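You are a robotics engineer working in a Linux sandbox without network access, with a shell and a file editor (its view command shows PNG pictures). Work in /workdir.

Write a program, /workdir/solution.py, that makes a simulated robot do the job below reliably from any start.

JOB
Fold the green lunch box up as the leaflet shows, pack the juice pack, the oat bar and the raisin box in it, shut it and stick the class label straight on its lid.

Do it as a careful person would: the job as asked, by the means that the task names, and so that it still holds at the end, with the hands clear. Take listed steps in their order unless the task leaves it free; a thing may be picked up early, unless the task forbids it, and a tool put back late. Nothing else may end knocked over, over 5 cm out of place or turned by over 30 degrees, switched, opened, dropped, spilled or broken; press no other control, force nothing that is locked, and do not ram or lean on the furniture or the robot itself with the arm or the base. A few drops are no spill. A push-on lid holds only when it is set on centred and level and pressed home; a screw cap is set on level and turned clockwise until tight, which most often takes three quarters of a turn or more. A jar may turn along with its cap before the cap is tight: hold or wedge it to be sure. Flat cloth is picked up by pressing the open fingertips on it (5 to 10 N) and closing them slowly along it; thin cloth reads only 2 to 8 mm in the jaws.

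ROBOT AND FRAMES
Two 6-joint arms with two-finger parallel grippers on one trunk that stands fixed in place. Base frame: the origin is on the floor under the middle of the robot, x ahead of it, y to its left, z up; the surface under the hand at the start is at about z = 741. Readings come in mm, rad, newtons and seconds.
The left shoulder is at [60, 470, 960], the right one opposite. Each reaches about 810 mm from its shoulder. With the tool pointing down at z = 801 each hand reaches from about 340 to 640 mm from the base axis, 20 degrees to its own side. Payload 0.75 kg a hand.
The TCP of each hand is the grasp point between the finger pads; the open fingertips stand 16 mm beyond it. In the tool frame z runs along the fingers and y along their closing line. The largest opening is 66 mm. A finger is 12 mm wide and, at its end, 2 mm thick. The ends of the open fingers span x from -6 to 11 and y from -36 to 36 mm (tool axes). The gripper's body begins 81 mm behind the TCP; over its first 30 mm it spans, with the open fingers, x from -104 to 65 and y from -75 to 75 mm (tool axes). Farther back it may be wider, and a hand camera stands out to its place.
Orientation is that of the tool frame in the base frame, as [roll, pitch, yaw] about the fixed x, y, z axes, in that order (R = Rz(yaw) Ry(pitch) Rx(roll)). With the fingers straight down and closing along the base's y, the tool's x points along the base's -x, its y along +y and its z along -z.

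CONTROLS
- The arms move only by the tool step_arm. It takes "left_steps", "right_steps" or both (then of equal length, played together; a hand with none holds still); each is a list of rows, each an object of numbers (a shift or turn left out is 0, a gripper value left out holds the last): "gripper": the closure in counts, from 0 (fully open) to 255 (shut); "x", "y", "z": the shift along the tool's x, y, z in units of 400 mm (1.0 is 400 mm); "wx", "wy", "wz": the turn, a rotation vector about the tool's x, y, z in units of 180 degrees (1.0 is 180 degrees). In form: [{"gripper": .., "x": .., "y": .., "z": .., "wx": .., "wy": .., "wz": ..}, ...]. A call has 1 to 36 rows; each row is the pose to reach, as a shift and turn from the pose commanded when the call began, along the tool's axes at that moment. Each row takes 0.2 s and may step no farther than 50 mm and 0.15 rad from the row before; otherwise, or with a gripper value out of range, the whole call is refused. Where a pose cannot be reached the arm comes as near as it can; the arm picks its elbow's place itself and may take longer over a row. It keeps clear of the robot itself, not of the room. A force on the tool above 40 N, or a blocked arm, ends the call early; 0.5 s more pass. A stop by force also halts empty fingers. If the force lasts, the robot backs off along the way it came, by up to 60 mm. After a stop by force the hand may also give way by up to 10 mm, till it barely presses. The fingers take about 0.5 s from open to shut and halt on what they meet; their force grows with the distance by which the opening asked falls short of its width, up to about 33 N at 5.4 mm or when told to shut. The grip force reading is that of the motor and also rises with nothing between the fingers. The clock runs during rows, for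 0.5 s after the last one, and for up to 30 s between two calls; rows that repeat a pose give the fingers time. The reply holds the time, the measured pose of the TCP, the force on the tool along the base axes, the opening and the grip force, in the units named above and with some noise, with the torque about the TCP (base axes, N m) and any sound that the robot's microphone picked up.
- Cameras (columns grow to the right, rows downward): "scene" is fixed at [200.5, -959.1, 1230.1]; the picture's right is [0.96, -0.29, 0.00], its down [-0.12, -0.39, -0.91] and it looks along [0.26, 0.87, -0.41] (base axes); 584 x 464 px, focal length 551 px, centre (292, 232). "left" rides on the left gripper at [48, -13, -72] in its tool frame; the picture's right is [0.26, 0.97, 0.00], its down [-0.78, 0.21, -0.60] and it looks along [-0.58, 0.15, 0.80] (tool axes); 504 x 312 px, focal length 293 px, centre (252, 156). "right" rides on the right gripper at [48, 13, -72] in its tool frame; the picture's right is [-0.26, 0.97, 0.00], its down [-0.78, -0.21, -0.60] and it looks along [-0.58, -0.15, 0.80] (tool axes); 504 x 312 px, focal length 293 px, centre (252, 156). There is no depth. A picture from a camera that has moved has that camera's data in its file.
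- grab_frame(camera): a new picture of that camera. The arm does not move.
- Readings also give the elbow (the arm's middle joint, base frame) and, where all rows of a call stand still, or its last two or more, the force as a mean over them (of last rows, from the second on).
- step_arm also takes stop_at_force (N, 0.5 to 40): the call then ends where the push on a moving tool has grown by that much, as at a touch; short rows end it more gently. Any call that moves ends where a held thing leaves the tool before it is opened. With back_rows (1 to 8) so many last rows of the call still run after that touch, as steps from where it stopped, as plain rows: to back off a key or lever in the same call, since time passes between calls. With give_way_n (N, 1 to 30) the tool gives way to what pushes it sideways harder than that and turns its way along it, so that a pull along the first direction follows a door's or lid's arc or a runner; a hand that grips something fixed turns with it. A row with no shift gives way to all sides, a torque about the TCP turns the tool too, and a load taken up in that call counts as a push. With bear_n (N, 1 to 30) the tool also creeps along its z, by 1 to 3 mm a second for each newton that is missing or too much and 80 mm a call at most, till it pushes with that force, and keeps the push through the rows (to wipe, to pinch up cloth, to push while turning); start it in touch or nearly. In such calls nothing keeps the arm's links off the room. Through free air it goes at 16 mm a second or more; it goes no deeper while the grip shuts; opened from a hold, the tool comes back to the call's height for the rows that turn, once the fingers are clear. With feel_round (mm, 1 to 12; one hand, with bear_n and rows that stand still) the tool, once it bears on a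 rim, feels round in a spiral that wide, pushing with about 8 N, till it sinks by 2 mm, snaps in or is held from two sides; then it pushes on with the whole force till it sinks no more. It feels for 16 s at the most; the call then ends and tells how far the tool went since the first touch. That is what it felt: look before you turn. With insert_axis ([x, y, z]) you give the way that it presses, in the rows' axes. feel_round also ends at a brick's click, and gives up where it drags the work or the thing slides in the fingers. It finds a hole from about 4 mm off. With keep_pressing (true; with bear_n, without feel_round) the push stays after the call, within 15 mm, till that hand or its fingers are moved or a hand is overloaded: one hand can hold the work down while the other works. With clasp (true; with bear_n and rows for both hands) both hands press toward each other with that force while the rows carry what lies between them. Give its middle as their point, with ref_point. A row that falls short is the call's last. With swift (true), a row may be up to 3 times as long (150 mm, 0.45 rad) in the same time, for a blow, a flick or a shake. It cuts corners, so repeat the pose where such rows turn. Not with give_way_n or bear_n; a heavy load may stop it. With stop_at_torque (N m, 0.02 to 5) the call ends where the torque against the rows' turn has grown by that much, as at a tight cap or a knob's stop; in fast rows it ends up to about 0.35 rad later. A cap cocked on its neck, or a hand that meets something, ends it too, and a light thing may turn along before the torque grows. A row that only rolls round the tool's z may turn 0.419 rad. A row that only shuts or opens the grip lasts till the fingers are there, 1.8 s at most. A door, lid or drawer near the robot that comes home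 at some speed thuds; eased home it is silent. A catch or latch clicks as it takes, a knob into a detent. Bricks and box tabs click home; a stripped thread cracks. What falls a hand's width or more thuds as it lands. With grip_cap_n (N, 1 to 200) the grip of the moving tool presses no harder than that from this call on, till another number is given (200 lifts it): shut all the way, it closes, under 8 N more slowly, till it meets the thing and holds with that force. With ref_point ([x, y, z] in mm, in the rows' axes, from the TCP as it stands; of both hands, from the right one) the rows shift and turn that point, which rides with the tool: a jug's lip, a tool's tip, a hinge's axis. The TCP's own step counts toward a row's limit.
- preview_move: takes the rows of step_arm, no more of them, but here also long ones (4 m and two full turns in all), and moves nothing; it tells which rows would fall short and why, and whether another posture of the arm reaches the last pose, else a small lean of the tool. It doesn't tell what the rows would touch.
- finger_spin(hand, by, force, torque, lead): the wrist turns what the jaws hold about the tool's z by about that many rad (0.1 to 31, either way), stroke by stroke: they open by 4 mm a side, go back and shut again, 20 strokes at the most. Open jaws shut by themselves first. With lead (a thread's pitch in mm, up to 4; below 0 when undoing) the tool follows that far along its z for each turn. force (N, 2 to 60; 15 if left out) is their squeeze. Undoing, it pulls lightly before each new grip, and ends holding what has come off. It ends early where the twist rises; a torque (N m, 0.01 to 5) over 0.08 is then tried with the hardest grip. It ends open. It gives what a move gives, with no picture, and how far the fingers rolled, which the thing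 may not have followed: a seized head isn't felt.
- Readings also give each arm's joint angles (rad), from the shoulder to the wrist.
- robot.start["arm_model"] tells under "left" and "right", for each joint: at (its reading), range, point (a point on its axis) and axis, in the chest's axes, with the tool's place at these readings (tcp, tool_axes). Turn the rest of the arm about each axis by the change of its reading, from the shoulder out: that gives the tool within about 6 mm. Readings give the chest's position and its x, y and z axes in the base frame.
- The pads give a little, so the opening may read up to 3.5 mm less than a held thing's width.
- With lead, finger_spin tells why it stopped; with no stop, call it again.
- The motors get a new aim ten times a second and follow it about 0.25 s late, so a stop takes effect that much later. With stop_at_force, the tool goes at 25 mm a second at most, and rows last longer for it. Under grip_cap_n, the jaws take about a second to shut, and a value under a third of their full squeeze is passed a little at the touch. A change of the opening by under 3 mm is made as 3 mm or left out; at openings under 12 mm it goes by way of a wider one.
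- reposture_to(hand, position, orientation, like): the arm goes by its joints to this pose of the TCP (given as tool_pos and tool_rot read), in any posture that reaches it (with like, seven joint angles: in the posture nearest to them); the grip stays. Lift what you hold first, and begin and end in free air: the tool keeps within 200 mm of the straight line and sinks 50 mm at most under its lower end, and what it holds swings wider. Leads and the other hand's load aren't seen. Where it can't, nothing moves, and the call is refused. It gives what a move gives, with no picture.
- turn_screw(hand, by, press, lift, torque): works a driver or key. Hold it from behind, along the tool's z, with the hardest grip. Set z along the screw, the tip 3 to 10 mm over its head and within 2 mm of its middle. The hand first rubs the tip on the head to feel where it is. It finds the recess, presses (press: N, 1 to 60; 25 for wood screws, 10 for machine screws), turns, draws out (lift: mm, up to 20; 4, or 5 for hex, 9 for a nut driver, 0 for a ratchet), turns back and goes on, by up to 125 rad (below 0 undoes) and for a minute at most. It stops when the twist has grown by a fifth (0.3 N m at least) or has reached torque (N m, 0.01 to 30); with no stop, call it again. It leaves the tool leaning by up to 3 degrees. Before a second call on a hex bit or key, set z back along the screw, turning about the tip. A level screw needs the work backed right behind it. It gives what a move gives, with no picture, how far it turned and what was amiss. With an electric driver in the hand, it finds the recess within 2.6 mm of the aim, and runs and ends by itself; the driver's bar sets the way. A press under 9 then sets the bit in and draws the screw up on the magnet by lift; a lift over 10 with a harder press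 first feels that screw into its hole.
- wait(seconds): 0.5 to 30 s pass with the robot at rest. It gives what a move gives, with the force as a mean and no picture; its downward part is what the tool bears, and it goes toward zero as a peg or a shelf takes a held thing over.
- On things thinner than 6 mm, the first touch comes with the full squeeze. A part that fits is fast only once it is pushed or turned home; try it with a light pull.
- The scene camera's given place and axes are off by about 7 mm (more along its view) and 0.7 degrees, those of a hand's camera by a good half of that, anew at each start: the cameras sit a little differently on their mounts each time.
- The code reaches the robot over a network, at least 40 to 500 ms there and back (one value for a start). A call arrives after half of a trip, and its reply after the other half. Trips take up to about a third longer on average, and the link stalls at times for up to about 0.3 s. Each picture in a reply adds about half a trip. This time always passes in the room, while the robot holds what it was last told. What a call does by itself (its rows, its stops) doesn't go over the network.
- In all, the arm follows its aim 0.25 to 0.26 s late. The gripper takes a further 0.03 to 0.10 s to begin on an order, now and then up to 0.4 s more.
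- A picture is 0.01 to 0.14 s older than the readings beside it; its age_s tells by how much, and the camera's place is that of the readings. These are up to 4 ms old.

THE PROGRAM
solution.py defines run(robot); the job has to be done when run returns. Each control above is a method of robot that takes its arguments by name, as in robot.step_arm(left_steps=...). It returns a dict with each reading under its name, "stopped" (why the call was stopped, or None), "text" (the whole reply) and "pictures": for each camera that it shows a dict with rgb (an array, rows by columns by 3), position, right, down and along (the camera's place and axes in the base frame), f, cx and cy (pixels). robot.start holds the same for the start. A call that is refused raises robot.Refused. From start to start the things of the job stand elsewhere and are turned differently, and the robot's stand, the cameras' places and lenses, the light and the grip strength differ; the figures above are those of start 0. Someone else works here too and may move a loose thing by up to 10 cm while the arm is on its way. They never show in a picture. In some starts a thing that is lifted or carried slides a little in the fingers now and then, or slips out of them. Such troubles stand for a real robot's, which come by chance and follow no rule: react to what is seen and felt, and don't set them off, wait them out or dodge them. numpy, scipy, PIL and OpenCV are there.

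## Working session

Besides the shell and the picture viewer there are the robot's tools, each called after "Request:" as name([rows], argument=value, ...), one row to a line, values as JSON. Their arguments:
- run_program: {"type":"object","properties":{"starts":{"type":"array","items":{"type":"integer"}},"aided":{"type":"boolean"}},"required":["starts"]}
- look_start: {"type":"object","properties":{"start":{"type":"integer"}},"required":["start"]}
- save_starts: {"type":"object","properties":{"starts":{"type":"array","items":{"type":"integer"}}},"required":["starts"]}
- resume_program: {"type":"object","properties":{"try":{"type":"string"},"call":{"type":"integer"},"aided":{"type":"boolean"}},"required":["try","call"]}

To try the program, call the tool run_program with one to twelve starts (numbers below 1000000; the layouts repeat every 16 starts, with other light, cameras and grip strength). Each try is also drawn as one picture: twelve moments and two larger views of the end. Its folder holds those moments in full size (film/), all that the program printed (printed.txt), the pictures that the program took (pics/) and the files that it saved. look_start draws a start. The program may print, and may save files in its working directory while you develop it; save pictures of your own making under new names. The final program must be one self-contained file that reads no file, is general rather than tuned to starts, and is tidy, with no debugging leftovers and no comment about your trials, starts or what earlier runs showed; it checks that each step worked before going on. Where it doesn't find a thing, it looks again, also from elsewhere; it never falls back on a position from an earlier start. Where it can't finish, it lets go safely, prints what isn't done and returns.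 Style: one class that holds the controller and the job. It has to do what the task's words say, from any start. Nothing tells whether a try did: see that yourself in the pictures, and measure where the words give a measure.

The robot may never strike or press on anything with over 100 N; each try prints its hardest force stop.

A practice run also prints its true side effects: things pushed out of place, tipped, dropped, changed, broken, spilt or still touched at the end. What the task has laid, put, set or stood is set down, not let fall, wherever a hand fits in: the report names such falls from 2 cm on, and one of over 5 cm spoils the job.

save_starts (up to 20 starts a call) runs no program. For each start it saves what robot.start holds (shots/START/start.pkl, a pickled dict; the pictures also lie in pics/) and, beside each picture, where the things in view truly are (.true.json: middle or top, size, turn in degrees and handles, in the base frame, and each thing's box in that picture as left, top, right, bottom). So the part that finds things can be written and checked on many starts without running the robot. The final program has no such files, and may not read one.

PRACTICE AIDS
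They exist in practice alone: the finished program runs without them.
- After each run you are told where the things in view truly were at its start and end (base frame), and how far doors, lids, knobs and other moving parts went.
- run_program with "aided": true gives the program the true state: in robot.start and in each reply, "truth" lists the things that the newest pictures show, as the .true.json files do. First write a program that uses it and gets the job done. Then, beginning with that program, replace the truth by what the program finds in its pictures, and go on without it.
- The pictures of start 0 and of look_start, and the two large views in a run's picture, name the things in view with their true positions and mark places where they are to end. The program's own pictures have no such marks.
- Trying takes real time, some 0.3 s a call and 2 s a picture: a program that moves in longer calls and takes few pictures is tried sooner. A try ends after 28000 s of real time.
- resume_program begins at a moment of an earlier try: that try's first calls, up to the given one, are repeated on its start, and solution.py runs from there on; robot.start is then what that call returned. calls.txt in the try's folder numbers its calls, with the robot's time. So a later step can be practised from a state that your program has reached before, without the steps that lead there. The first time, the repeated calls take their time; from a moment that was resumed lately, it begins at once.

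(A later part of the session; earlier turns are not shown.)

```bash
cd /workdir; cat /tmp/t.py - > /tmp/a.py <<'E'
def test(j):
    def at(p,l,w,f=0,pitch=26): return j.across('left outer',-6,-1,-pitch,j.footing())(vec(*p),l,w,f)
    def z(): return apply(inv(j.footing())@j.tool(),TIP)[2]
    def s(t): st(j,t+' z%.1f lid%.0f'%(z(),j.robot.truth['lid']['now']),cam=False)
    s('start')
    mv(j,[at((-4,16),90,14)],dwell=2,push=1); s('ease')
    mv(j,[at((-4,16),90,0)],dwell=2); s('shut')
    mv(j,[at((-4,16),90,0)],dwell=3,push=20); s('push')
    for l in np.arange(94,131,3.5):
        w=8+40*sin(l-90)
        mv(j,[(at((-8,16),l,w,INNER)[0],0)],swing=0.1,push=20+(l-90)/3); s('lean%d'%l)
        if j.robot.truth['left wall top']['now']>88: break
    mv(j,[(at((-8,16),l,w,INNER)[0],w+15)],dwell=3); s('ease')
E
python dev/build.py 062 closed < /tmp/a.py
```

```text
resume 062_start12 291
```

Request:
resume_program(try="062_start12", call=291, aided=true)

```text
start 12: the program ran to its end; ended at 687 s after 26 calls; force stops 0; side effects: lunch box flap is still touched; picture: runs/065_start12/film.png
truly, at the start (base frame, mm): green lunch box middle [413.0, 209.0, 737.0], turned -55.0 degrees; juice pack middle [436.0, -248.0, 750.0], turned -49.0 degrees; green lunch box inside top [416.0, 212.0, 738.0], turned -55.0 degrees; oat bar middle [576.0, -106.0, 744.0], turned 146.0 degrees; raisin box middle [448.0, -85.0, 744.0], turned 93.0 degrees; class label middle [435.0, 546.0, 811.0], turned -91.0 degrees; green lunch box left back ear middle [410.0, 353.0, 737.0], turned to 0.0 degrees (shut 90.0, open 0.0); green lunch box back wall middle [480.0, 257.0, 737.0], turned to -0.0 degrees (shut 90.0, open 0.0); green lunch box left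 outer wall middle [339.0, 313.0, 737.0], turned to -0.0 degrees (shut 90.0, open 0.0); green lunch box left wall top middle [320.0, 340.0, 737.0], turned to 0.0 degrees (shut 90.0, open 0.0); green lunch box left lid wing middle [484.0, 393.0, 737.0], turned to 0.0 degrees (shut 90.0, open 0.0); green lunch box lid middle [547.0, 305.0, 737.0], turned to -0.0 degrees (shut 90.0, open 0.0); green lunch box right front ear middle [415.0, 65.0, 737.0], turned to -0.0 degrees (shut 90.0, open 0.0); green lunch box left inner wall middle [302.0, 365.0, 737.0], turned to 0.0 degrees (shut 90.0, open 0.0); green lunch box left front ear middle [277.0, 259.0, 737.0], turned to -0.0 degrees (shut 90.0, open 0.0); green lunch box front wall middle [345.0, 161.0, 737.0], turned to 0.0 degrees (shut 90.0, open 0.0)
truly, at the end (base frame, mm): green lunch box middle [354.0, 106.0, 739.0], turned -103.0 degrees; juice pack middle [436.0, -248.0, 750.0], turned -49.0 degrees; green lunch box inside top [358.0, 105.0, 741.0], turned -103.0 degrees; oat bar middle [576.0, -106.0, 744.0], turned 146.0 degrees; raisin box middle [448.0, -86.0, 744.0], turned 96.0 degrees; green lunch box left inner wall middle [377.0, 195.0, 769.0], turned to 91.9 degrees (shut 90.0, open 0.0); green lunch box left outer wall middle [378.0, 202.0, 769.0], turned to 89.5 degrees (shut 90.0, open 0.0); green lunch box left wall top middle [379.0, 198.0, 798.0], turned to 87.4 degrees (shut 90.0, open 0.0); green lunch box left front ear middle [347.0, 206.0, 770.0], turned to 89.4 degrees (shut 90.0, open 0.0); green lunch box left lid wing middle [439.0, 197.0, 848.0], turned to -6.9 degrees (shut 90.0, open 0.0); green lunch box back wall middle [410.0, 93.0, 766.0], turned to 86.9 degrees (shut 90.0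, open 0.0); green lunch box front wall middle [302.0, 119.0, 771.0], turned to 87.4 degrees (shut 90.0, open 0.0); green lunch box lid middle [412.0, 93.0, 847.0], turned to 6.8 degrees (shut 90.0, open 0.0); green lunch box tuck flap middle [411.0, 93.0, 925.0], turned to 0.0 degrees (shut 90.0, open 0.0); green lunch box right lid wing middle [387.0, -13.0, 848.0], turned to 0.2 degrees (shut 90.0, open 0.0); green lunch box right back ear middle [383.0, -22.0, 764.0], turned to -0.6 degrees (shut 90.0, open 0.0)
truly, parts that move: green lunch box left back ear turns from 90 (shut) to 0 (open) degrees: 0 at the start, 0 to 90 on the way, 89.4 at the end; green lunch box back wall turns from 90 (shut) to 0 (open) degrees: -0 at the start, -0 to 86.9 on the way, 86.9 at the end; green lunch box left outer wall turns from 90 (shut) to 0 (open) degrees: -0 at the start, -0 to 90.5 on the way, 89.5 at the end; green lunch box left wall top turns from 90 (shut) to 0 (open) degrees: 0 at the start, 0 to 88.6 on the way, 87.4 at the end; green lunch box left lid wing turns from 90 (shut) to 0 (open) degrees: 0 at the start, -6.9 to 0 on the way, -6.9 at the end; green lunch box lid turns from 90 (shut) to 0 (open) degrees: -0 at the start, -0 to 8.7 on the way, 6.8 at the end; green lunch box right front ear turns from 90 (shut) to 0 (open) degrees: -0 at the start, -1.1 to -0 on the way, -1.1 at the end; green lunch box left inner wall turns from 90 (shut) to 0 (open) degrees: 0 at the start, 0 to 122.8 on the way, 91.9 at the end
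```

```bash
cd /workdir; dev/o.sh
```

```text
# 065_start12
start z34.9 lid8 292 w8.5 box [ 0. -5.] -1 1 fr=79.6 ba=79.7 lfe=90.0 lbe=90.0 lo=90.5 lt=55.6 li=122.8 [-1. -2. 12.]
ease z27.1 lid9 294 w12.8 box [ -3. -10.] 0 0 fr=79.9 ba=80.0 lfe=89.9 lbe=89.9 lo=90.4 lt=53.1 li=120.1 [1. 4. 1.]
shut z28.1 lid9 296 w8.0 box [  3. -12.] 0 2 fr=80.1 ba=80.2 lfe=89.9 lbe=89.9 lo=90.5 lt=57.4 li=122.0 [ 2.  4. -6.]
push z26.7 lid9 298 w8.0 box [  3. -13.] -1 1 fr=80.3 ba=80.3 lfe=89.9 lbe=89.9 lo=90.4 lt=58.6 li=120.9 [-1. -3. 19.]
lean94 z26.5 lid9 301 w8.2 box [  3. -13.] -1 0 fr=80.9 ba=81.0 lfe=89.9 lbe=89.9 lo=90.4 lt=61.4 li=118.2 [ 1. -2. 17.]
lean97 z26.3 lid9 303 w8.8 box [  3. -13.] -1 0 fr=81.3 ba=81.3 lfe=90.0 lbe=90.0 lo=90.4 lt=63.7 li=116.1 [-2. -3. 15.]
lean101 z25.9 lid9 305 w10.0 box [  3. -13.] -1 0 fr=81.6 ba=81.6 lfe=90.0 lbe=90.0 lo=90.4 lt=66.8 li=113.2 [-3. -2. 16.]
lean104 z25.6 lid9 307 w12.0 box [  3. -13.] 0 0 fr=82.0 ba=82.1 lfe=90.0 lbe=90.0 lo=90.5 lt=72.1 li=108.1 [-2. -0. 15.]
lean108 z25.6 lid9 309 w14.5 box [  3. -13.] 0 0 fr=82.5 ba=82.5 lfe=90.0 lbe=90.0 lo=90.5 lt=77.3 li=103.0 [-2. -1. 17.]
  ! 310 heard: click, click
lean111 z24.9 lid8 311 w16.5 box [  3. -13.] 0 0 fr=83.2 ba=83.2 lfe=90.0 lbe=90.0 lo=90.5 lt=81.6 li=98.8 [-4. -3. 16.]
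lean115 z24.3 lid7 313 w19.2 box [  3. -13.] 0 0 fr=83.8 ba=83.6 lfe=90.0 lbe=90.0 lo=90.5 lt=84.5 li=96.0 [-4. -3. 16.]
lean118 z23.8 lid6 315 w22.0 box [  4. -14.] 0 0 fr=84.4 ba=84.0 lfe=90.0 lbe=90.0 lo=90.5 lt=88.6 li=91.9 [-4. -3. 16.]
ease z33.3 lid7 317 w41.8 box [  3. -13.] 0 3 fr=87.4 ba=86.9 lfe=89.4 lbe=89.4 lo=89.5 lt=87.4 li=91.9 [ 2.  1. -6.]
== MARK end 317 t 686.4 cpu 2
```

```bash
cd /workdir && ls dev dev/src && wc -l dev/src/* && cat dev/src/00_head.py dev/src/10_arm.py
```

```text
dev:
build.py
core.py
ed.py
fit0.py
fit1.py
fit2.py
fr.py
fr2.py
fr3.py
fr4.py
fr5.py
harness.py
hull.py
last_test.py
lay.py
lib0.py
lib1.py
lib2.py
mock.py
mont.py
o.sh
ov.py
show.sh
src

dev/src:
00_head.py
10_arm.py
20_world.py
30_sight.py
40_plan.py
50_survey.py
60_fold.py
  198 dev/src/00_head.py
  153 dev/src/10_arm.py
  110 dev/src/20_world.py
  245 dev/src/30_sight.py
  177 dev/src/40_plan.py
   24 dev/src/50_survey.py
  245 dev/src/60_fold.py
 1152 total
"""Folds the lunch box, packs it, shuts it and labels it.

Lengths are in mm, joint angles in rad, all other angles in degrees; poses are 4x4 matrices.
The box frame lies under the middle of the floor: x along the long side, y toward the lid, z up.
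"""
import contextlib
import itertools
from functools import partial
from types import SimpleNamespace

import cv2
import numpy as np
from numpy.linalg import inv, norm
from scipy.optimize import least_squares
from scipy.spatial import ConvexHull, cKDTree
from scipy.spatial.transform import Rotation

X, Y, Z = np.eye(3)
ORIGIN = np.zeros(3)


def vec(*values):
    return np.array(values, float)


def unit(v):
    return v / np.maximum(norm(v, axis=-1, keepdims=True), 1e-12)


def sin(degrees):
    return np.sin(np.radians(degrees))


def cos(degrees):
    return np.cos(np.radians(degrees))


def polar(radius, degrees):
    return radius * vec(cos(degrees), sin(degrees))


def wrap(angle, period=360):
    return (angle + period / 2) % period - period / 2


def bearing(v):
    return np.degrees(np.arctan2(v[1], v[0]))


def shift(v):
    pose = np.eye(4)
    pose[:3, 3] = v
    return pose


def turn(axis, degrees=1.0, about=ORIGIN):
    pose = np.eye(4)
    pose[:3, :3] = cv2.Rodrigues(np.radians(degrees) * axis)[0]
    pose[:3, 3] = about - pose[:3, :3] @ about
    return pose


def frame(origin, z, y):
    """The pose with this origin and z axis whose y axis is as near to y as can be."""
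    z = unit(z)
    y = unit(y - z * (y @ z))
    pose = shift(origin)
    pose[:3, :3] = np.c_[np.cross(y, z), y, z]
    return pose


def apply(pose, points):
    return points @ pose[:3, :3].T + pose[:3, 3]


def turn_between(a, b):
    """Rotation vector (degrees, in the axes of a) that takes pose a to pose b."""
    return np.degrees(cv2.Rodrigues(a[:3, :3].T @ b[:3, :3])[0].ravel())


def blend(a, b, share):
    pose = a @ turn(turn_between(a, b), share)
    pose[:3, 3] += share * (b[:3, 3] - a[:3, 3])
    return pose


def corners(xs, ys, zs):
    return np.array(list(itertools.product(xs, ys, zs)), float)


def spread(low, high, spacing):
    return np.linspace(low, high, int(np.ceil(abs(high - low) / spacing)) + 1)


def through(*keys, spacing=6.0):
    """Rows of numbers that run through the key rows in even steps."""
    keys = np.array(keys, float)
    return np.vstack([keys[:1]] + [np.linspace(a, b, int(np.abs(b - a).max() / spacing) + 2)[1:] for a, b in zip(keys, keys[1:])])


def solid(points, spacing=12.0):
    """A convex body: its corners, its bounding planes and a cloud of points on its surface."""
    hull = ConvexHull(points)
    cloud = []
    for a, b, c in points[hull.simplices]:
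        n = int(np.ceil(max(norm(b - a), norm(c - a), norm(c - b)) / spacing))
        i, j = np.triu_indices(n + 1)
        cloud.append(a + np.outer(i, b - a) / n + np.outer(n - j, c - a) / n)
    cloud = np.vstack([points] + cloud)
    kept = np.unique(np.round(cloud / (0.7 * spacing)), axis=0, return_index=True)[1]
    return SimpleNamespace(corners=points, planes=np.unique(hull.equations.round(3), axis=0), cloud=cloud[kept])


def choices(**options):
    """All combinations of the options, those of the earliest values first."""
    picks = sorted(itertools.product(*(range(len(v)) for v in options.values())), key=sum)
    return [{name: values[i] for (name, values), i in zip(options.items(), pick)} for pick in picks]


# The arms.
HANDS = ('left', 'right')
SHOULDER = {'left': vec(60.1, 470, 960.1), 'right': vec(60.1, -470, 960.1)}
JOINT_SIGN = {'left': vec(-1, 1, 1, -1, 1, -1), 'right': np.ones(6)}
UPPER_ARM, ELBOW_OFFSET, FOREARM, HAND = 305.8, 0.1962, 300.0, 199.8
JOINT_LOW = vec(-2.2, -1.7, 0.42, -2.98, -1.77, -2.98)
JOINT_HIGH = vec(2.2, 1.2, 3.0, 2.98, 2.15, 2.98)
SOFTNESS = vec(0, 2.89, 2.03, 15, 10, 40) / 1e6
JOINT_AXES = (2, 1, 1, 2, 1, 2)
PARKED = vec(0, -0.9, 2.45, 0, 1.0, 0)
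OPEN = 66.0
TIP = vec(2.5, 0, 16)
MOUNT = {hand: turn(Z, skew) @ frame(vec(50, 0, -73), vec(-0.597, 0, 0.802), -X) for hand, skew in zip(HANDS, (-15, 15))}

# The blank, lying flat: panel -> (parent, direction away from the crease, crease's distance, outline for x >= 0).
CARD = 3.0
MIDDLE_PANELS = {
    'floor': (None, Y, 0, [(97, -54), (97, 54)]),
    'front': ('floor', -Y, 54, [(0, -101), (5.5, -102.5), (9.5, -106.5), (11, -112.7), (96.5, -112.7), (96.5, -54)]),
    'back': ('floor', Y, 54, [(96.5, 54), (96.5, 113.3)]),
    'lid': ('back', Y, 112, [(88.5, 112), (88.5, 218.5)]),
    'flap': ('lid', Y, 216.5, [(82.8, 216.5), (82.6, 254.1), (77, 264.9), (65.8, 271.3)]),
}
SIDE_PANELS = {
    'front ear': ('front', X, 95, [(95, -110.6), (120.7, -109.1), (145.7, -95), (145.8, -61.5), (141, -56.7), (95, -58.1)]),
    'back ear': ('back', X, 95, [(95, 58.1), (141, 56.7), (145.8, 61.5), (145.7, 95), (120.7, 109.1), (95, 110.6)]),
    'outer': ('floor', X, 98.2, [(98.2, -56), (158, -55.3), (158, 55.3), (98.2, 56)]),
    'top': ('outer', X, 156.2, [(156.2, -51.5), (163, -51.3), (163, 51.3), (156.2, 51.5)]),
    'inner': ('top', X, 163, [(163, -51.3), (221, -48.2), (221, 48.2), (163, 51.3)]),
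    'wing': ('lid', X, 87, [(87, 115.1), (102.1, 120.5), (112.3, 128), (122.8, 139), (136.9, 160.6), (136.9, 194.8), (87, 212.7)]),
}
SIDES = {'left': -1, 'right': 1}
INNER, OUTER = 1, -1

# The food: size, and the hue (0 to 180) of the wrapper.
FOOD = {'juice pack': (vec(45, 78, 30), 10), 'oat bar': (vec(32, 84, 17), 107), 'raisin box': (vec(42, 60, 18), 138)}

# The estimate: the box's place on the table, its creases, then a block of errors for each camera.
BOX_X, BOX_Y, TABLE, YAW, TIPPED = range(5)
PLACE = [BOX_X, BOX_Y, YAW]
CREASES = slice(5, 21)
BLOCK = {'left': 21, 'right': 34, 'scene': 47}
STATES = 60


class Setback(Exception):
    """A step did not go as it should."""


class Slipped(Setback):
    """What the fingers held has left them."""


class LunchBoxJob:
    """The controller of both arms, what is known of the scene, and the steps of the job."""

    def __init__(self, robot):
        self.robot = robot
        self.reply = robot.start
        self.random = np.random.default_rng(0)
        self.aim = {hand: self.read_joints(hand) for hand in HANDS}
        self.command = {hand: self.read_pose(hand) for hand in HANDS}
        self.friction = {hand: np.zeros(6) for hand in HANDS}
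        self.opening = {hand: OPEN for hand in HANDS}
        self.hand = 'left'
        self.workers = list(HANDS)
        self.load = []
        self.push = 0.0
        self.adrift = set()
        self.build_robot()
        self.build_blank()
        self.things = {}
        self.casts = {camera: [] for camera in BLOCK}
        self.state = np.zeros(STATES)
        self.state[TABLE] = 741
        arm = [2.0] * 6 + [0.4] * 3 + [3.0] * 3 + [0.7]
        scene = [1e-3] * 6 + [0.7] * 3 + [6.0, 6.0, 12.0, 0.7]
        self.covariance = np.diag(np.r_[30, 30, 8, 8, 0.01, [0.3] * 16, arm, arm, scene] ** 2)

    # ---- Kinematics and motion ----

    @staticmethod
    def links(hand, q):
        """Poses of the waist, upper arm, forearm, rolled forearm, wrist and tool."""
        q = np.degrees(q)
        offset = np.degrees(ELBOW_OFFSET)
        waist = shift(SHOULDER[hand]) @ turn(Z, q[0])
        upper = waist @ turn(Y, q[1] + offset)
        fore = upper @ shift(UPPER_ARM * Z) @ turn(Y, q[2] - offset)
        rolled = fore @ shift(FOREARM * Z) @ turn(Z, q[3])
        wrist = rolled @ turn(Y, q[4])
        return waist, upper, fore, rolled, wrist, wrist @ shift(HAND * Z) @ turn(Z, q[5])

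    def forward(self, hand, q):
        return self.links(hand, q)[-1]

    @staticmethod
    def inverse(hand, poses, bend):
        """Joint angles for each pose, with the wrist bent down (bend = 1) or up (-1)."""
        poses = np.asarray(poses)
        x, y, z = np.moveaxis(poses[..., :3, 3] - HAND * poses[..., :3, 2] - SHOULDER[hand], -1, 0)
        waist = np.arctan2(y, x)
        elbow = np.arccos(np.clip((x * x + y * y + z * z - UPPER_ARM ** 2 - FOREARM ** 2) / (2 * UPPER_ARM * FOREARM), -1, 1))
        shoulder = np.arctan2(np.hypot(x, y), z) - np.arctan2(FOREARM * np.sin(elbow), UPPER_ARM + FOREARM * np.cos(elbow))
        x, y, z = np.moveaxis(poses[..., :3, :3], (-2, -1), (0, 1))
        x, y = x * np.cos(waist) + y * np.sin(waist), y * np.cos(waist) - x * np.sin(waist)
        x, z = x * np.cos(shoulder + elbow) - z * np.sin(shoulder + elbow), z * np.cos(shoulder + elbow) + x * np.sin(shoulder + elbow)
        return np.stack([waist, shoulder - ELBOW_OFFSET, elbow + ELBOW_OFFSET, np.arctan2(bend * y[2], bend * x[2]),
                         bend * np.arccos(np.clip(z[2], -1, 1)), np.arctan2(bend * z[1], -bend * z[0])], -1)

    @staticmethod
    def joint_room(qs):
        """How far (rad) a run of postures keeps from the joints' ends, from a straight wrist and from a jump."""
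        room = np.minimum(np.minimum(qs - JOINT_LOW, JOINT_HIGH - qs), np.abs(qs[..., 4:5]) - 0.2).min((-2, -1))
        return np.minimum(room, 0.8 - np.abs(np.diff(qs, axis=-2)).max((-2, -1), initial=0))

    @staticmethod
    def lag(q, direction):
        """How far the soft joints stay behind their aim, by friction and by the arm's weight."""
        _, upper, fore, rolled, _, tool = LunchBoxJob.links('left', np.r_[0, q[1:]])
        hand = np.cross(tool[:3, :3] @ vec(-10, 0, 85), -0.00736 * Z)
        elbow = hand[1] + 0.01128 * (rolled[0, 3] - fore[0, 3])
        shoulder = elbow + 0.0207 * (fore[0, 3] - upper[0, 3])
        sag = vec(0, 2.89 * shoulder, 2.03 * elbow, 15 * hand @ fore[:3, 2], 10 * hand @ rolled[:3, 1], 40 * hand @ tool[:3, 2])
        return (direction * vec(2.5, 3.6 + 1.5 * abs(shoulder), 5.5, 2.5, 4, 2.5) - sag) / 1000

    def offsets(self, hand):
        """The true joint angles less their readings."""
        return np.radians(self.state[BLOCK[hand]:BLOCK[hand] + 6])

    def read_pose(self, hand):
        pose = shift(self.reply[hand + '_tool_pos'])
        pose[:3, :3] = Rotation.from_euler('xyz', self.reply[hand + '_tool_rot']).as_matrix()
        return pose

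    def read_joints(self, hand):
        return np.delete(np.array(self.reply[hand + '_joint angles'], float), 2) * JOINT_SIGN[hand]

    def posture(self, hand):
        return self.read_joints(hand) + self.offsets(hand)

    def tool(self):
        """Where the working hand truly is."""
        return self.forward(self.hand, self.posture(self.hand))

    def width(self):
        return self.reply[self.hand + '_gripper_width']

    def reposture(self, hand, q):
        pose = self.forward(hand, q)
        self.reply = self.robot.reposture_to(
            hand=hand, position=pose[:3, 3].tolist(), like=np.insert(q * JOINT_SIGN[hand], 2, 0).tolist(),
            orientation=Rotation.from_matrix(pose[:3, :3]).as_euler('xyz').tolist())
        self.command[hand], self.aim[hand] = pose, self.read_joints(hand)
        self.adrift.discard(hand)

    def drive(self, hand, qs, openings, **options):
        """Runs a hand through postures (as read), one a row, aiming ahead by the joints' lag."""
        poses = []
        for q in qs:
            self.friction[hand] = np.clip(self.friction[hand] + (q - self.aim[hand]) / 0.001, -1, 1)
            self.aim[hand] = q
            poses.append(self.forward(hand, q + self.lag(q, self.friction[hand])))
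        poses, openings = self.rows([(self.command[hand], self.opening[hand])] + list(zip(poses, openings)),
                                    *(1 + 2 * options.get('swift', False)) * vec(49, 8.4))
        openings = self.in_steps(self.opening[hand], openings)
        for first in range(0, len(poses), 36):
            base, rows = self.command[hand], []
            for pose, opening in zip(poses[first:first + 36], openings[first:]):
                values = np.r_[apply(inv(base), pose[:3, 3]) / 400, turn_between(base, pose) / 180,
                               np.clip(255 * (1 - opening / OPEN), 0, 255)]
                rows.append(dict(zip(('x', 'y', 'z', 'wx', 'wy', 'wz', 'gripper'), values.tolist())))
            self.reply = self.robot.step_arm(**{hand + '_steps': rows}, **options)
            self.command[hand], self.opening[hand] = pose, opening
            if self.reply['stopped']:
                self.command[hand], self.aim[hand] = self.read_pose(hand), self.read_joints(hand)
                self.push = 0.0
                self.adrift.add(hand)
                raise (Slipped if 'left the tool' in self.reply['stopped'] else Setback)(self.reply['stopped'])

    @staticmethod
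    def rows(waypoints, stride=32.0, swing=6.0):
        """Cuts the way between (pose, opening) waypoints into rows; the first waypoint is left out."""
        poses, openings = [], []
        for (a, wide_a), (b, wide_b) in zip(waypoints, waypoints[1:]):
            n = int(np.ceil(max(norm(b[:3, 3] - a[:3, 3]) / stride, norm(turn_between(a, b)) / swing,
                                abs(wide_b - wide_a) / min(stride, 22), 0.01)))
            for share in np.arange(1, n + 1) / n:
                poses.append(blend(a, b, share))
                openings.append(wide_a + share * (wide_b - wide_a))
        return poses, openings

    def move(self, waypoints, stride=32.0, swing=6.0, dwell=0, push=0.0, **options):
        """Moves the working hand through (true pose, opening) waypoints; by the last it presses down with push (N)."""
        hand = self.hand
        q = self.aim[hand] + self.offsets(hand)
        q -= self.push * self.give(q)
        poses, openings = self.rows([(self.forward(hand, q), self.opening[hand])] + list(waypoints), stride, swing)
        qs = self.inverse(hand, poses + poses[-1:] * dwell, np.sign(q[4]))
        if self.joint_room(np.vstack([q, qs])) < -0.1:
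            raise Setback('the hand cannot follow the way')
        qs += [force * self.give(q) for q, force in zip(qs, np.linspace(push and self.push, push, len(qs) + 1)[1:])]
        self.push = push
        self.drive(hand, qs - self.offsets(hand), openings + openings[-1:] * dwell, **options)

    def settle(self, waypoint, tolerance=1.0):
        """Takes out what is left of the servo error at a waypoint in free air."""
        for _ in range(4):
            if np.abs(apply(self.tool(), TIP) - apply(waypoint[0], TIP)).max() < tolerance:
                return
            self.aim[self.hand] = self.read_joints(self.hand)
            self.move([waypoint])

    def give(self, q):
        """How far the joints yield to one newton on the fingertips from below."""
        links = self.links(self.hand, q)
        tip = apply(links[-1], TIP)
        return SOFTNESS * [np.cross(tip - link[:3, 3], -Z) @ link[:3, axis] for link, axis in zip(links, JOINT_AXES)]

    @staticmethod
    def in_steps(present, openings):
        """The gripper makes no change under 3 mm, so it is led to its last opening in larger ones."""
        result = [openings[-1]]
        for opening in openings[-2::-1]:
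            change = opening - result[0]
            result.insert(0, result[0] if abs(change) < 1.7 else result[0] + np.sign(change) * max(abs(change), 3.3))
        for i, opening in enumerate(result):
            if abs(opening - present) >= 3 or opening in (0, OPEN):
                break
            result[i] = present
        return result
```

```bash
cd /workdir && cat dev/src/20_world.py dev/src/30_sight.py
```

```text
    # ---- The shapes of the robot, the box and the other things ----

    def build_robot(self):
        finger = np.vstack([corners((-2.4, 7.4), (0, 2), (16,)), corners((-26, 38), (5, 27), (-42, -70))])
        self.fingers = {side: solid(finger * vec(1, side, 1)) for side in (-1, 1)}
        self.gripper = [solid(corners((-22, 28), (-75, 75), (-100, -68))),
                        solid(corners((-40, 30), (-32, 32), (-200, -95))),
                        solid(np.array([(x, y, z) for y in (-24, 24) for x, z in
                                        ((-40, -136), (-40, -118), (-63, -96), (-105, -113), (-94, -138))], float))]
        self.lens = {hand: solid(corners((33, 65), (y - 14, y + 14), (-92, -64))) for hand, y in zip(HANDS, (-13, 13))}
        self.upper_arm = solid(corners((-65, 35), (-40, 40), (140, UPPER_ARM + 25)), 25)
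        self.forearm = solid(corners((-28, 28), (-36, 36), (-FOREARM, 22)), 25)
        self.plate = solid(corners((-100, 172), (-592, 592), (790, 836)), 18)
        self.pedestal = solid(corners((-75, 75), (-75, 75), (-125, 20)), 25)

    def build_blank(self):
        self.panels = {}
        for name, (parent, out, distance, half) in MIDDLE_PANELS.items():
            self.add_panel(name, parent, out, distance, half + [(-x, y) for x, y in half[::-1] if x])
        for side, sign in SIDES.items():
            for name, (parent, out, distance, outline) in SIDE_PANELS.items():
                parent = parent if parent in MIDDLE_PANELS else f'{side} {parent}'
                self.add_panel(f'{side} {name}', parent, sign * out, distance, [(sign * x, y) for x, y in outline[::sign]])
        for name, panel in self.panels.items():
            joined = [other for key, other in self.panels.items() if key == panel.parent or other.parent == name]
            panel.cut = np.array([all(cv2.pointPolygonTest(other.outline, tuple(point[:2]), False) < 0 for other in joined)
                                  for point in panel.rim + 2.5 * panel.outward])

    def add_panel(self, name, parent, out, distance, outline):
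        flat = np.c_[outline, np.zeros(len(outline))]
        rim, outward = [], []
        for a, b in zip(flat, np.roll(flat, -1, axis=0)):
            for share in spread(0, 1, 5 / norm(b - a))[1:-1]:
                rim.append(a + share * (b - a))
                outward.append(np.cross(unit(b - a), Z))
        index = CREASES.start + len(self.panels) - 1
        self.panels[name] = SimpleNamespace(
            parent=parent, index=index, chain=self.panels[parent].chain + [index] if parent else [],
            out=out, axis=np.cross(out, Z), pivot=out * distance + CARD / 2 * Z, length=(flat @ out).max() - distance,
            outline=np.float32(outline), rim=np.array(rim), outward=np.array(outward),
            body=solid(np.vstack([flat, flat + CARD * Z]), 10))

    def angle(self, name):
        return self.state[self.panels[name].index]

    def bent(self, angles):
        """The estimate with some creases at other angles."""
        state = self.state.copy()
        for name, angle in angles.items():
            state[self.panels[name].index] = angle
        return state

    def panel_poses(self, state=None):
        """For each panel, the pose that takes it from the flat blank to where it is."""
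        state = self.state if state is None else state
        poses = {}
        for name, panel in self.panels.items():
            if panel.parent:
                poses[name] = poses[panel.parent] @ turn(panel.axis, state[panel.index], panel.pivot)
            else:
                poses[name] = self.footing(state) @ turn(-X, state[TIPPED], self.panels['back'].pivot)
        return poses

    def footing(self, state=None):
        """The box frame as it is with the floor on the table."""
        state = self.state if state is None else state
        return shift(state[:3]) @ turn(Z, state[YAW])

    def box_bodies(self, state=None, without=()):
        return [(self.panels[name].body, pose) for name, pose in self.panel_poses(state).items() if name not in without]

    def arm_bodies(self, hand, q, opening=None):
        """The lens, the gripper and the arm, and with an opening the fingers too."""
        _, upper, _, rolled, _, tool = self.links(hand, q)
        bodies = [(body, tool) for body in [self.lens[hand]] + self.gripper] + [(self.forearm, rolled), (self.upper_arm, upper)]
        if opening is not None:
            bodies += [(body, tool @ shift(side * opening / 2 * Y)) for side, body in self.fingers.items()]
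        return bodies

    def room_bodies(self, without=()):
        """The robot's stand and all things but the box."""
        return [(self.plate, np.eye(4))] + [(thing.body, thing.pose) for name, thing in self.things.items() if name not in without]

    @staticmethod
    def cloud(bodies):
        return np.vstack([apply(pose, body.cloud) for body, pose in bodies])

    @staticmethod
    def gap(bodies, points, enough=30.0):
        """The least distance, up to enough, from the points to the bodies; below zero inside them."""
        for body, pose in bodies:
            local = (points - pose[:3, 3]) @ pose[:3, :3]
            near = local[((local > body.corners.min(0) - abs(enough)) & (local < body.corners.max(0) + abs(enough))).all(1)]
            if len(near):
                enough = min(enough, (near @ body.planes[:, :3].T + body.planes[:, 3]).max(1).min())
        return enough

    @staticmethod
    def hidden(eye, points, bodies, margin=0.0):
        """Which of the points lie behind one of the bodies, grown by a margin."""
        result = np.zeros(len(points), bool)
        for body, pose in bodies:
            normals = body.planes[:, :3] @ pose[:3, :3].T
            height = (normals @ (eye - pose[:3, 3]) + body.planes[:, 3] - margin)[:, None]
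            rate = normals @ (points - eye).T
            crossing = -height / np.where(rate == 0, 1e-9, rate)
            enter = np.where(rate < 0, crossing, 0).max(0, initial=0)
            result |= enter < np.where(rate >= 0, crossing, 1).min(0, initial=1)
        return result

    # ---- Seeing: one Kalman estimate of the box, the joint offsets and the cameras' mounts ----

    def snap(self, camera):
        return self.prepare(camera, self.robot.grab_frame(camera=camera)['pictures'][camera])

    def prepare(self, camera, picture):
        """A picture with its colours balanced, and what is needed to draw the scene into it."""
        rgb = cv2.GaussianBlur(np.float32(picture['rgb']), (0, 0), 0.7)
        grey = rgb[(rgb.min(2) > 50) & (rgb.max(2) < 245) & (rgb[..., 1] < 1.12 * rgb[..., 0]) & (rgb.min(2) > 0.6 * rgb.max(2))]
        if len(grey) > 10000:
            self.casts[camera].append(np.median(grey / grey[:, 1:2], axis=0))
        rgb /= np.median(self.casts[camera] or [np.ones(3)], axis=0)
        red, green, blue = np.moveaxis(rgb, 2, 0)
        excess = np.minimum(green - red, 3 * (green - blue))
        card = np.clip((excess / (green + 8) - 0.06) / 0.28, 0, 1)
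        mount = frame(np.array(picture['position'], float), np.array(picture['along']), np.array(picture['down']))
        joints = {hand: self.read_joints(hand) for hand in HANDS}
        if camera in HANDS:
            mount = inv(self.forward(camera, joints[camera])) @ mount
        return SimpleNamespace(
            camera=camera, rgb=rgb, excess=excess, card=card, mount=mount, joints=joints, jitter=np.zeros(6),
            vote=(2 * card - 1) * np.clip((rgb.max(2) - 30) / 25, 0, 1), focal=picture['f'],
            centre=vec(picture['cx'], picture['cy']) - 0.5, widths={hand: self.reply[hand + '_gripper_width'] for hand in HANDS})

    def eye(self, view, state=None):
        """The camera's true pose and focal length."""
        errors = (self.state if state is None else state)[BLOCK[view.camera]:][:13]
        mount = errors[6:12] + view.jitter
        pose = view.mount @ shift(mount[3:]) @ turn(mount[:3])
        if view.camera in HANDS:
            pose = self.forward(view.camera, view.joints[view.camera] + np.radians(errors[:6])) @ pose
        return pose, view.focal * (1 + errors[12] / 100)

    def project(self, view, points, state=None):
        pose, focal = self.eye(view, state)
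        local = (points - pose[:3, 3]) @ pose[:3, :3]
        return view.centre + focal * local[..., :2] / np.maximum(local[..., 2:], 1.0)

    def on_level(self, view, pixels, height):
        """The points at this height that the pixels show."""
        pose, focal = self.eye(view)
        rays = np.insert((pixels - view.centre) / focal, 2, 1, axis=-1) @ pose[:3, :3].T
        return pose[:3, 3] + rays * (height - pose[2, 3]) / np.minimum(rays[..., 2:], -1e-3)

    @staticmethod
    def sample(image, pixels):
        pixels = np.float32(pixels)
        return cv2.remap(image, pixels[..., 0], pixels[..., 1], cv2.INTER_LINEAR)

    @staticmethod
    def in_picture(view, pixels, border=4):
        return ((pixels > border) & (pixels < np.array(view.card.shape[::-1]) - 1 - border)).all(-1)

    def screened(self, view, points, state=None, without=()):
        """Which points the robot or the other things may hide in this view."""
        state = self.state if state is None else state
        eye = self.eye(view, state)[0][:3, 3]
        result = self.hidden(eye, points, self.room_bodies(without), 4)
        for hand in HANDS:
            q = view.joints[hand] + np.radians(state[BLOCK[hand]:][:6])
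            bodies = self.arm_bodies(hand, q, view.widths[hand])
            if hand == view.camera:
                result |= self.hidden(eye, points, bodies[-2:], 2.5)
            else:
                result |= self.hidden(eye, points, bodies + [(self.pedestal, shift(SHOULDER[hand]))], 8)
        return result

    def edges(self, view, state, names):
        """Points on those rims of the panels' green faces that stand out, with their pixels and normals in the picture."""
        eye = self.eye(view, state)[0][:3, 3]
        poses = self.panel_poses(state)
        parts = []
        for name in names:
            panel, pose = self.panels[name], poses[name]
            inside = apply(inv(pose), eye)[2] > CARD / 2
            used = panel.cut | (not inside and abs(state[panel.index]) > 45) & (panel.outward @ panel.out < -0.99)
            outward = panel.outward[used] @ pose[:3, :3].T
            moved_by = np.zeros((used.sum(), STATES))
            moved_by[:, list(range(CREASES.start)) + panel.chain] = 1
            near, far = (apply(pose, panel.rim[used] + face * CARD * Z) for face in (inside, not inside))
            parts.append((near, far, outward, np.cross(outward, pose[:3, 2]), moved_by))
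        points, far, outward, along, moved_by = (np.vstack(part) for part in zip(*parts))
        pixels, behind, inner, ahead = self.project(view, np.array([points, far, points - 25 * outward, points + along]), state)
        normals = unit(ahead - pixels)[:, ::-1] * (1, -1)
        depth = ((pixels - inner) * normals).sum(1)
        normals *= np.sign(depth)[:, None]
        distinct = self.sample(self.silhouette(view, state), (pixels + 3.5 * normals)[None])[0] == 0
        distinct |= ((behind - pixels) * normals).sum(1) > 1.2
        kept = np.flatnonzero(distinct & self.in_picture(view, pixels) & (np.abs(depth) > 3) & (norm(points - eye, axis=1) > 45))
        both = np.vstack([points[kept], points[kept] - outward[kept] * 75 / np.abs(depth[kept, None])])
        covered = self.hidden(eye, both + 0.5 * unit(eye - both), self.box_bodies(state)).reshape(2, -1).any(0)
        kept = kept[~covered & ~self.screened(view, points[kept], state)]
        weights = np.minimum(1, norm(ahead - pixels, axis=1))
        return points[kept], pixels[kept], normals[kept], weights[kept], moved_by[kept]

    def silhouette(self, view, state):
        mask = np.zeros(view.card.shape, np.uint8)
        for body, pose in self.box_bodies(state):
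            pixels = np.clip(self.project(view, apply(pose, body.corners), state), -4000, 4000)
            cv2.fillConvexPoly(mask, cv2.convexHull(np.int32(np.round(4 * pixels))), 1, shift=2)
        return mask

    def match(self, view, pixels, normals, scale):
        """How far along each normal the green ends, and how clearly."""
        steps = np.arange(-8, 9)
        lines = pixels[:, None] + scale * steps[:, None] * normals[:, None]
        card = self.sample(view.card, lines)
        drop = (card[:, :-3] + card[:, 1:-2] - card[:, 2:-1] - card[:, 3:]) / 2 * self.in_picture(view, lines[:, 3:], 0)
        places = steps[1:-2] + 0.5
        if scale > 1:
            drop *= self.sample(view.vote, lines)[:, 3:] < -0.5
        best = (drop / (1 + (places / 5) ** 2)).argmax(1)
        offsets = places[best]
        if scale == 1:
            fall = np.maximum(-np.diff(self.sample(view.excess, lines)), 1e-3) ** 2
            fall *= np.abs(steps[1:] - 0.5 - offsets[:, None]) <= 2
            offsets = (fall * (steps[1:] - 0.5)).sum(1) / fall.sum(1)
        return scale * offsets, drop[np.arange(len(best)), best]

    def twists(self, view, state):
        """For each entry of the estimate and of the view's jitter, the motion (turn, shift) that it stands for."""
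        twists = np.zeros((STATES + 6, 6))

        def about(axis, point):
            return np.radians(np.r_[axis, np.cross(point, axis)])

        twists[:3, 3:] = np.eye(3)
        twists[YAW] = about(Z, state[:3])
        for name, pose in self.panel_poses(state).items():
            panel, way = (self.panels['back'], -1) if name == 'floor' else (self.panels[name], 1)
            twists[self.panels[name].index] = about(way * pose[:3, :3] @ panel.axis, apply(pose, panel.pivot))
        first, pose = BLOCK[view.camera], self.eye(view, state)[0]
        if view.camera in HANDS:
            links = self.links(view.camera, view.joints[view.camera] + np.radians(state[first:first + 6]))
            twists[first:first + 6] = [about(link[:3, axis], link[:3, 3]) for link, axis in zip(links, JOINT_AXES)]
        twists[first + 6:first + 9] = [about(axis, pose[:3, 3]) for axis in pose[:3, :3].T]
        twists[first + 9:first + 12, 3:] = pose[:3, :3].T
        twists[STATES:] = twists[first + 6:first + 12]
        return twists

    def residuals(self, view, state, names, scale):
        """The misfit of the box's edges in pixels, their weights, and how the estimate moves them."""
        points, pixels, normals, weights, moved_by = self.edges(view, state, names)
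        if not len(points):
            return np.zeros(0), np.zeros(0), np.zeros((0, STATES + 6))
        offsets, clearness = self.match(view, pixels, normals, scale)
        weights = weights * (clearness > (0.5 if scale > 1 else 0.2))
        if scale > 1:
            weights *= self.sample(self.silhouette(view, state), (pixels + (8 + scale) * normals)[None])[0] == 0
        pose, focal = self.eye(view, state)
        slant = ((pixels - view.centre) * normals).sum(1)
        pull = np.c_[focal * normals, -slant] @ pose[:3, :3].T / ((points - pose[:3, 3]) @ pose[:3, 2])[:, None]
        moved_by[:, CREASES.stop:] = -1
        slopes = np.c_[np.cross(points, pull), pull] @ self.twists(view, state).T * np.c_[moved_by, -np.ones((len(points), 6))]
        slopes[:, BLOCK[view.camera] + 12] = slant / 100
        return offsets, weights, slopes

    def fit(self, views, state, scales, names):
        """Refines a guess against the views, from coarse to fine, held by what was known before."""
        size = STATES + 6 * len(views)
        known = np.diag(np.r_[np.zeros(STATES), np.tile([0.08] * 3 + [0.4] * 3, len(views)) ** -2.0])
        known[:STATES, :STATES] = inv(self.covariance)
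        before, guess = (np.r_[values, np.zeros(size - STATES)] for values in (self.state, state))
        for scale in scales:
            parts = []
            for i, view in enumerate(views):
                own = STATES + 6 * i + np.arange(6)
                view.jitter = guess[own]
                offsets, weights, slopes = self.residuals(view, guess[:STATES], names, scale)
                wide = np.zeros((len(offsets), size))
                wide[:, np.r_[:STATES, own]] = slopes
                parts.append((offsets, weights, wide))
            offsets, weights, slopes = (np.concatenate(part) for part in zip(*parts))
            step = np.zeros(size)
            for tolerance in (4, 2, 1, 1):
                trust = weights / (1 + ((offsets - slopes @ step) / (tolerance * scale)) ** 2) ** 2 / (1.5 * scale) ** 2
                information = known + slopes.T * trust @ slopes
                step = np.linalg.solve(information, slopes.T @ (trust * offsets) + known @ (before - guess))
            guess = guess + step
        return guess[:STATES], inv(information)[:STATES, :STATES]

    def agreement(self, view, state, names, tolerance=2.5):
        """The length of rim that should show, and how much of it does."""
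        _, pixels, normals, weights, _ = self.edges(view, state, names)
        if not len(pixels):
            return np.zeros(2)
        offsets, clearness = self.match(view, pixels, normals, 1)
        weights = weights * (self.sample(view.rgb, (pixels - 3 * normals)[None])[0].max(1) > 35)
        return vec(weights.sum(), weights @ (np.clip(clearness / 0.25, 0, 1) * np.exp(-0.5 * (offsets / tolerance) ** 2)))

    def likeness(self, views, state):
        """How well a guess explains the views, by area and by edges."""
        return sum((view.vote * self.silhouette(view, state)).sum() + self.agreement(view, state, self.panels) @ (-25, 60)
                   for view in views)

    def search(self, views, state, reach, yaws):
        """The place on the table, within reach of the guess, where the box covers most green."""
        state = state.copy()
        points = apply(inv(self.footing(state)), self.cloud(self.box_bodies(state)))
        points = points[self.random.choice(len(points), 300, replace=False)]
        for span, turns in ((reach, yaws), (reach / 8, np.arange(-8, 9, 2))):
            places = state[:3] + corners(*[np.linspace(-span, span, 25)] * 2, (0,))
            turns = state[YAW] + turns
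            scores = np.array([sum(self.sample(view.vote, self.project(view, places[:, None] + apply(turn(Z, yaw), points))).sum(1)
                                   for view in views) for yaw in turns])
            i, j = np.unravel_index(scores.argmax(), scores.shape)
            state[:3], state[YAW] = places[j], turns[i]
        return state

    def direction(self, *names):
        """The change of the estimate in which these creases move together."""
        return np.eye(STATES)[[self.panels[name].index for name in names]].sum(0)

    def loosen(self, slide=6.0, bend=2.0):
        """Allows for what a touch may have done to the box."""
        doubt = np.zeros(STATES)
        doubt[[BOX_X, BOX_Y, YAW]] = slide, slide, slide / 2
        doubt[TIPPED:CREASES.stop] = np.where(np.abs(self.state[TIPPED:CREASES.stop]) > 4, bend, bend / 2)
        self.covariance += np.diag(doubt ** 2)

    def observe(self, views, doubts=(), scales=(5, 2.5, 1, 1)):
        """Updates the estimate from the views. A doubt is (names of creases, lowest, highest angle) to scan over."""
        moving = {self.panels[name].index for names, _, _ in doubts for name in names}
        steady = [name for name, panel in self.panels.items() if not moving & set(panel.chain)]
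        for names, _, _ in doubts:
            self.covariance += 20 ** 2 * np.outer(self.direction(*names), self.direction(*names))
        for lost in (False, True):
            state = self.state
            if lost:
                self.loosen(slide=40)
                state = self.search(views, state, 130, np.arange(-40, 41, 8))
            if doubts:
                state = self.fit(views, state, scales[:-1], steady)[0]
            for names, low, high in list(doubts) * min(len(doubts), 2):
                change = self.direction(*names)
                guesses = [state + change * (angle - state[self.panels[names[0]].index]) for angle in spread(low, high, 3 / len(names))]
                state = max(guesses, key=lambda guess: self.likeness(views, guess))
            state, covariance = self.fit(views, state, scales, self.panels)
            expected, found = sum(self.agreement(view, state, self.panels) for view in views)
            self.quality = (expected, found)
            if found > max(0.6 * expected, 15):
                self.state, self.covariance = state, covariance
                return True
        return False
```

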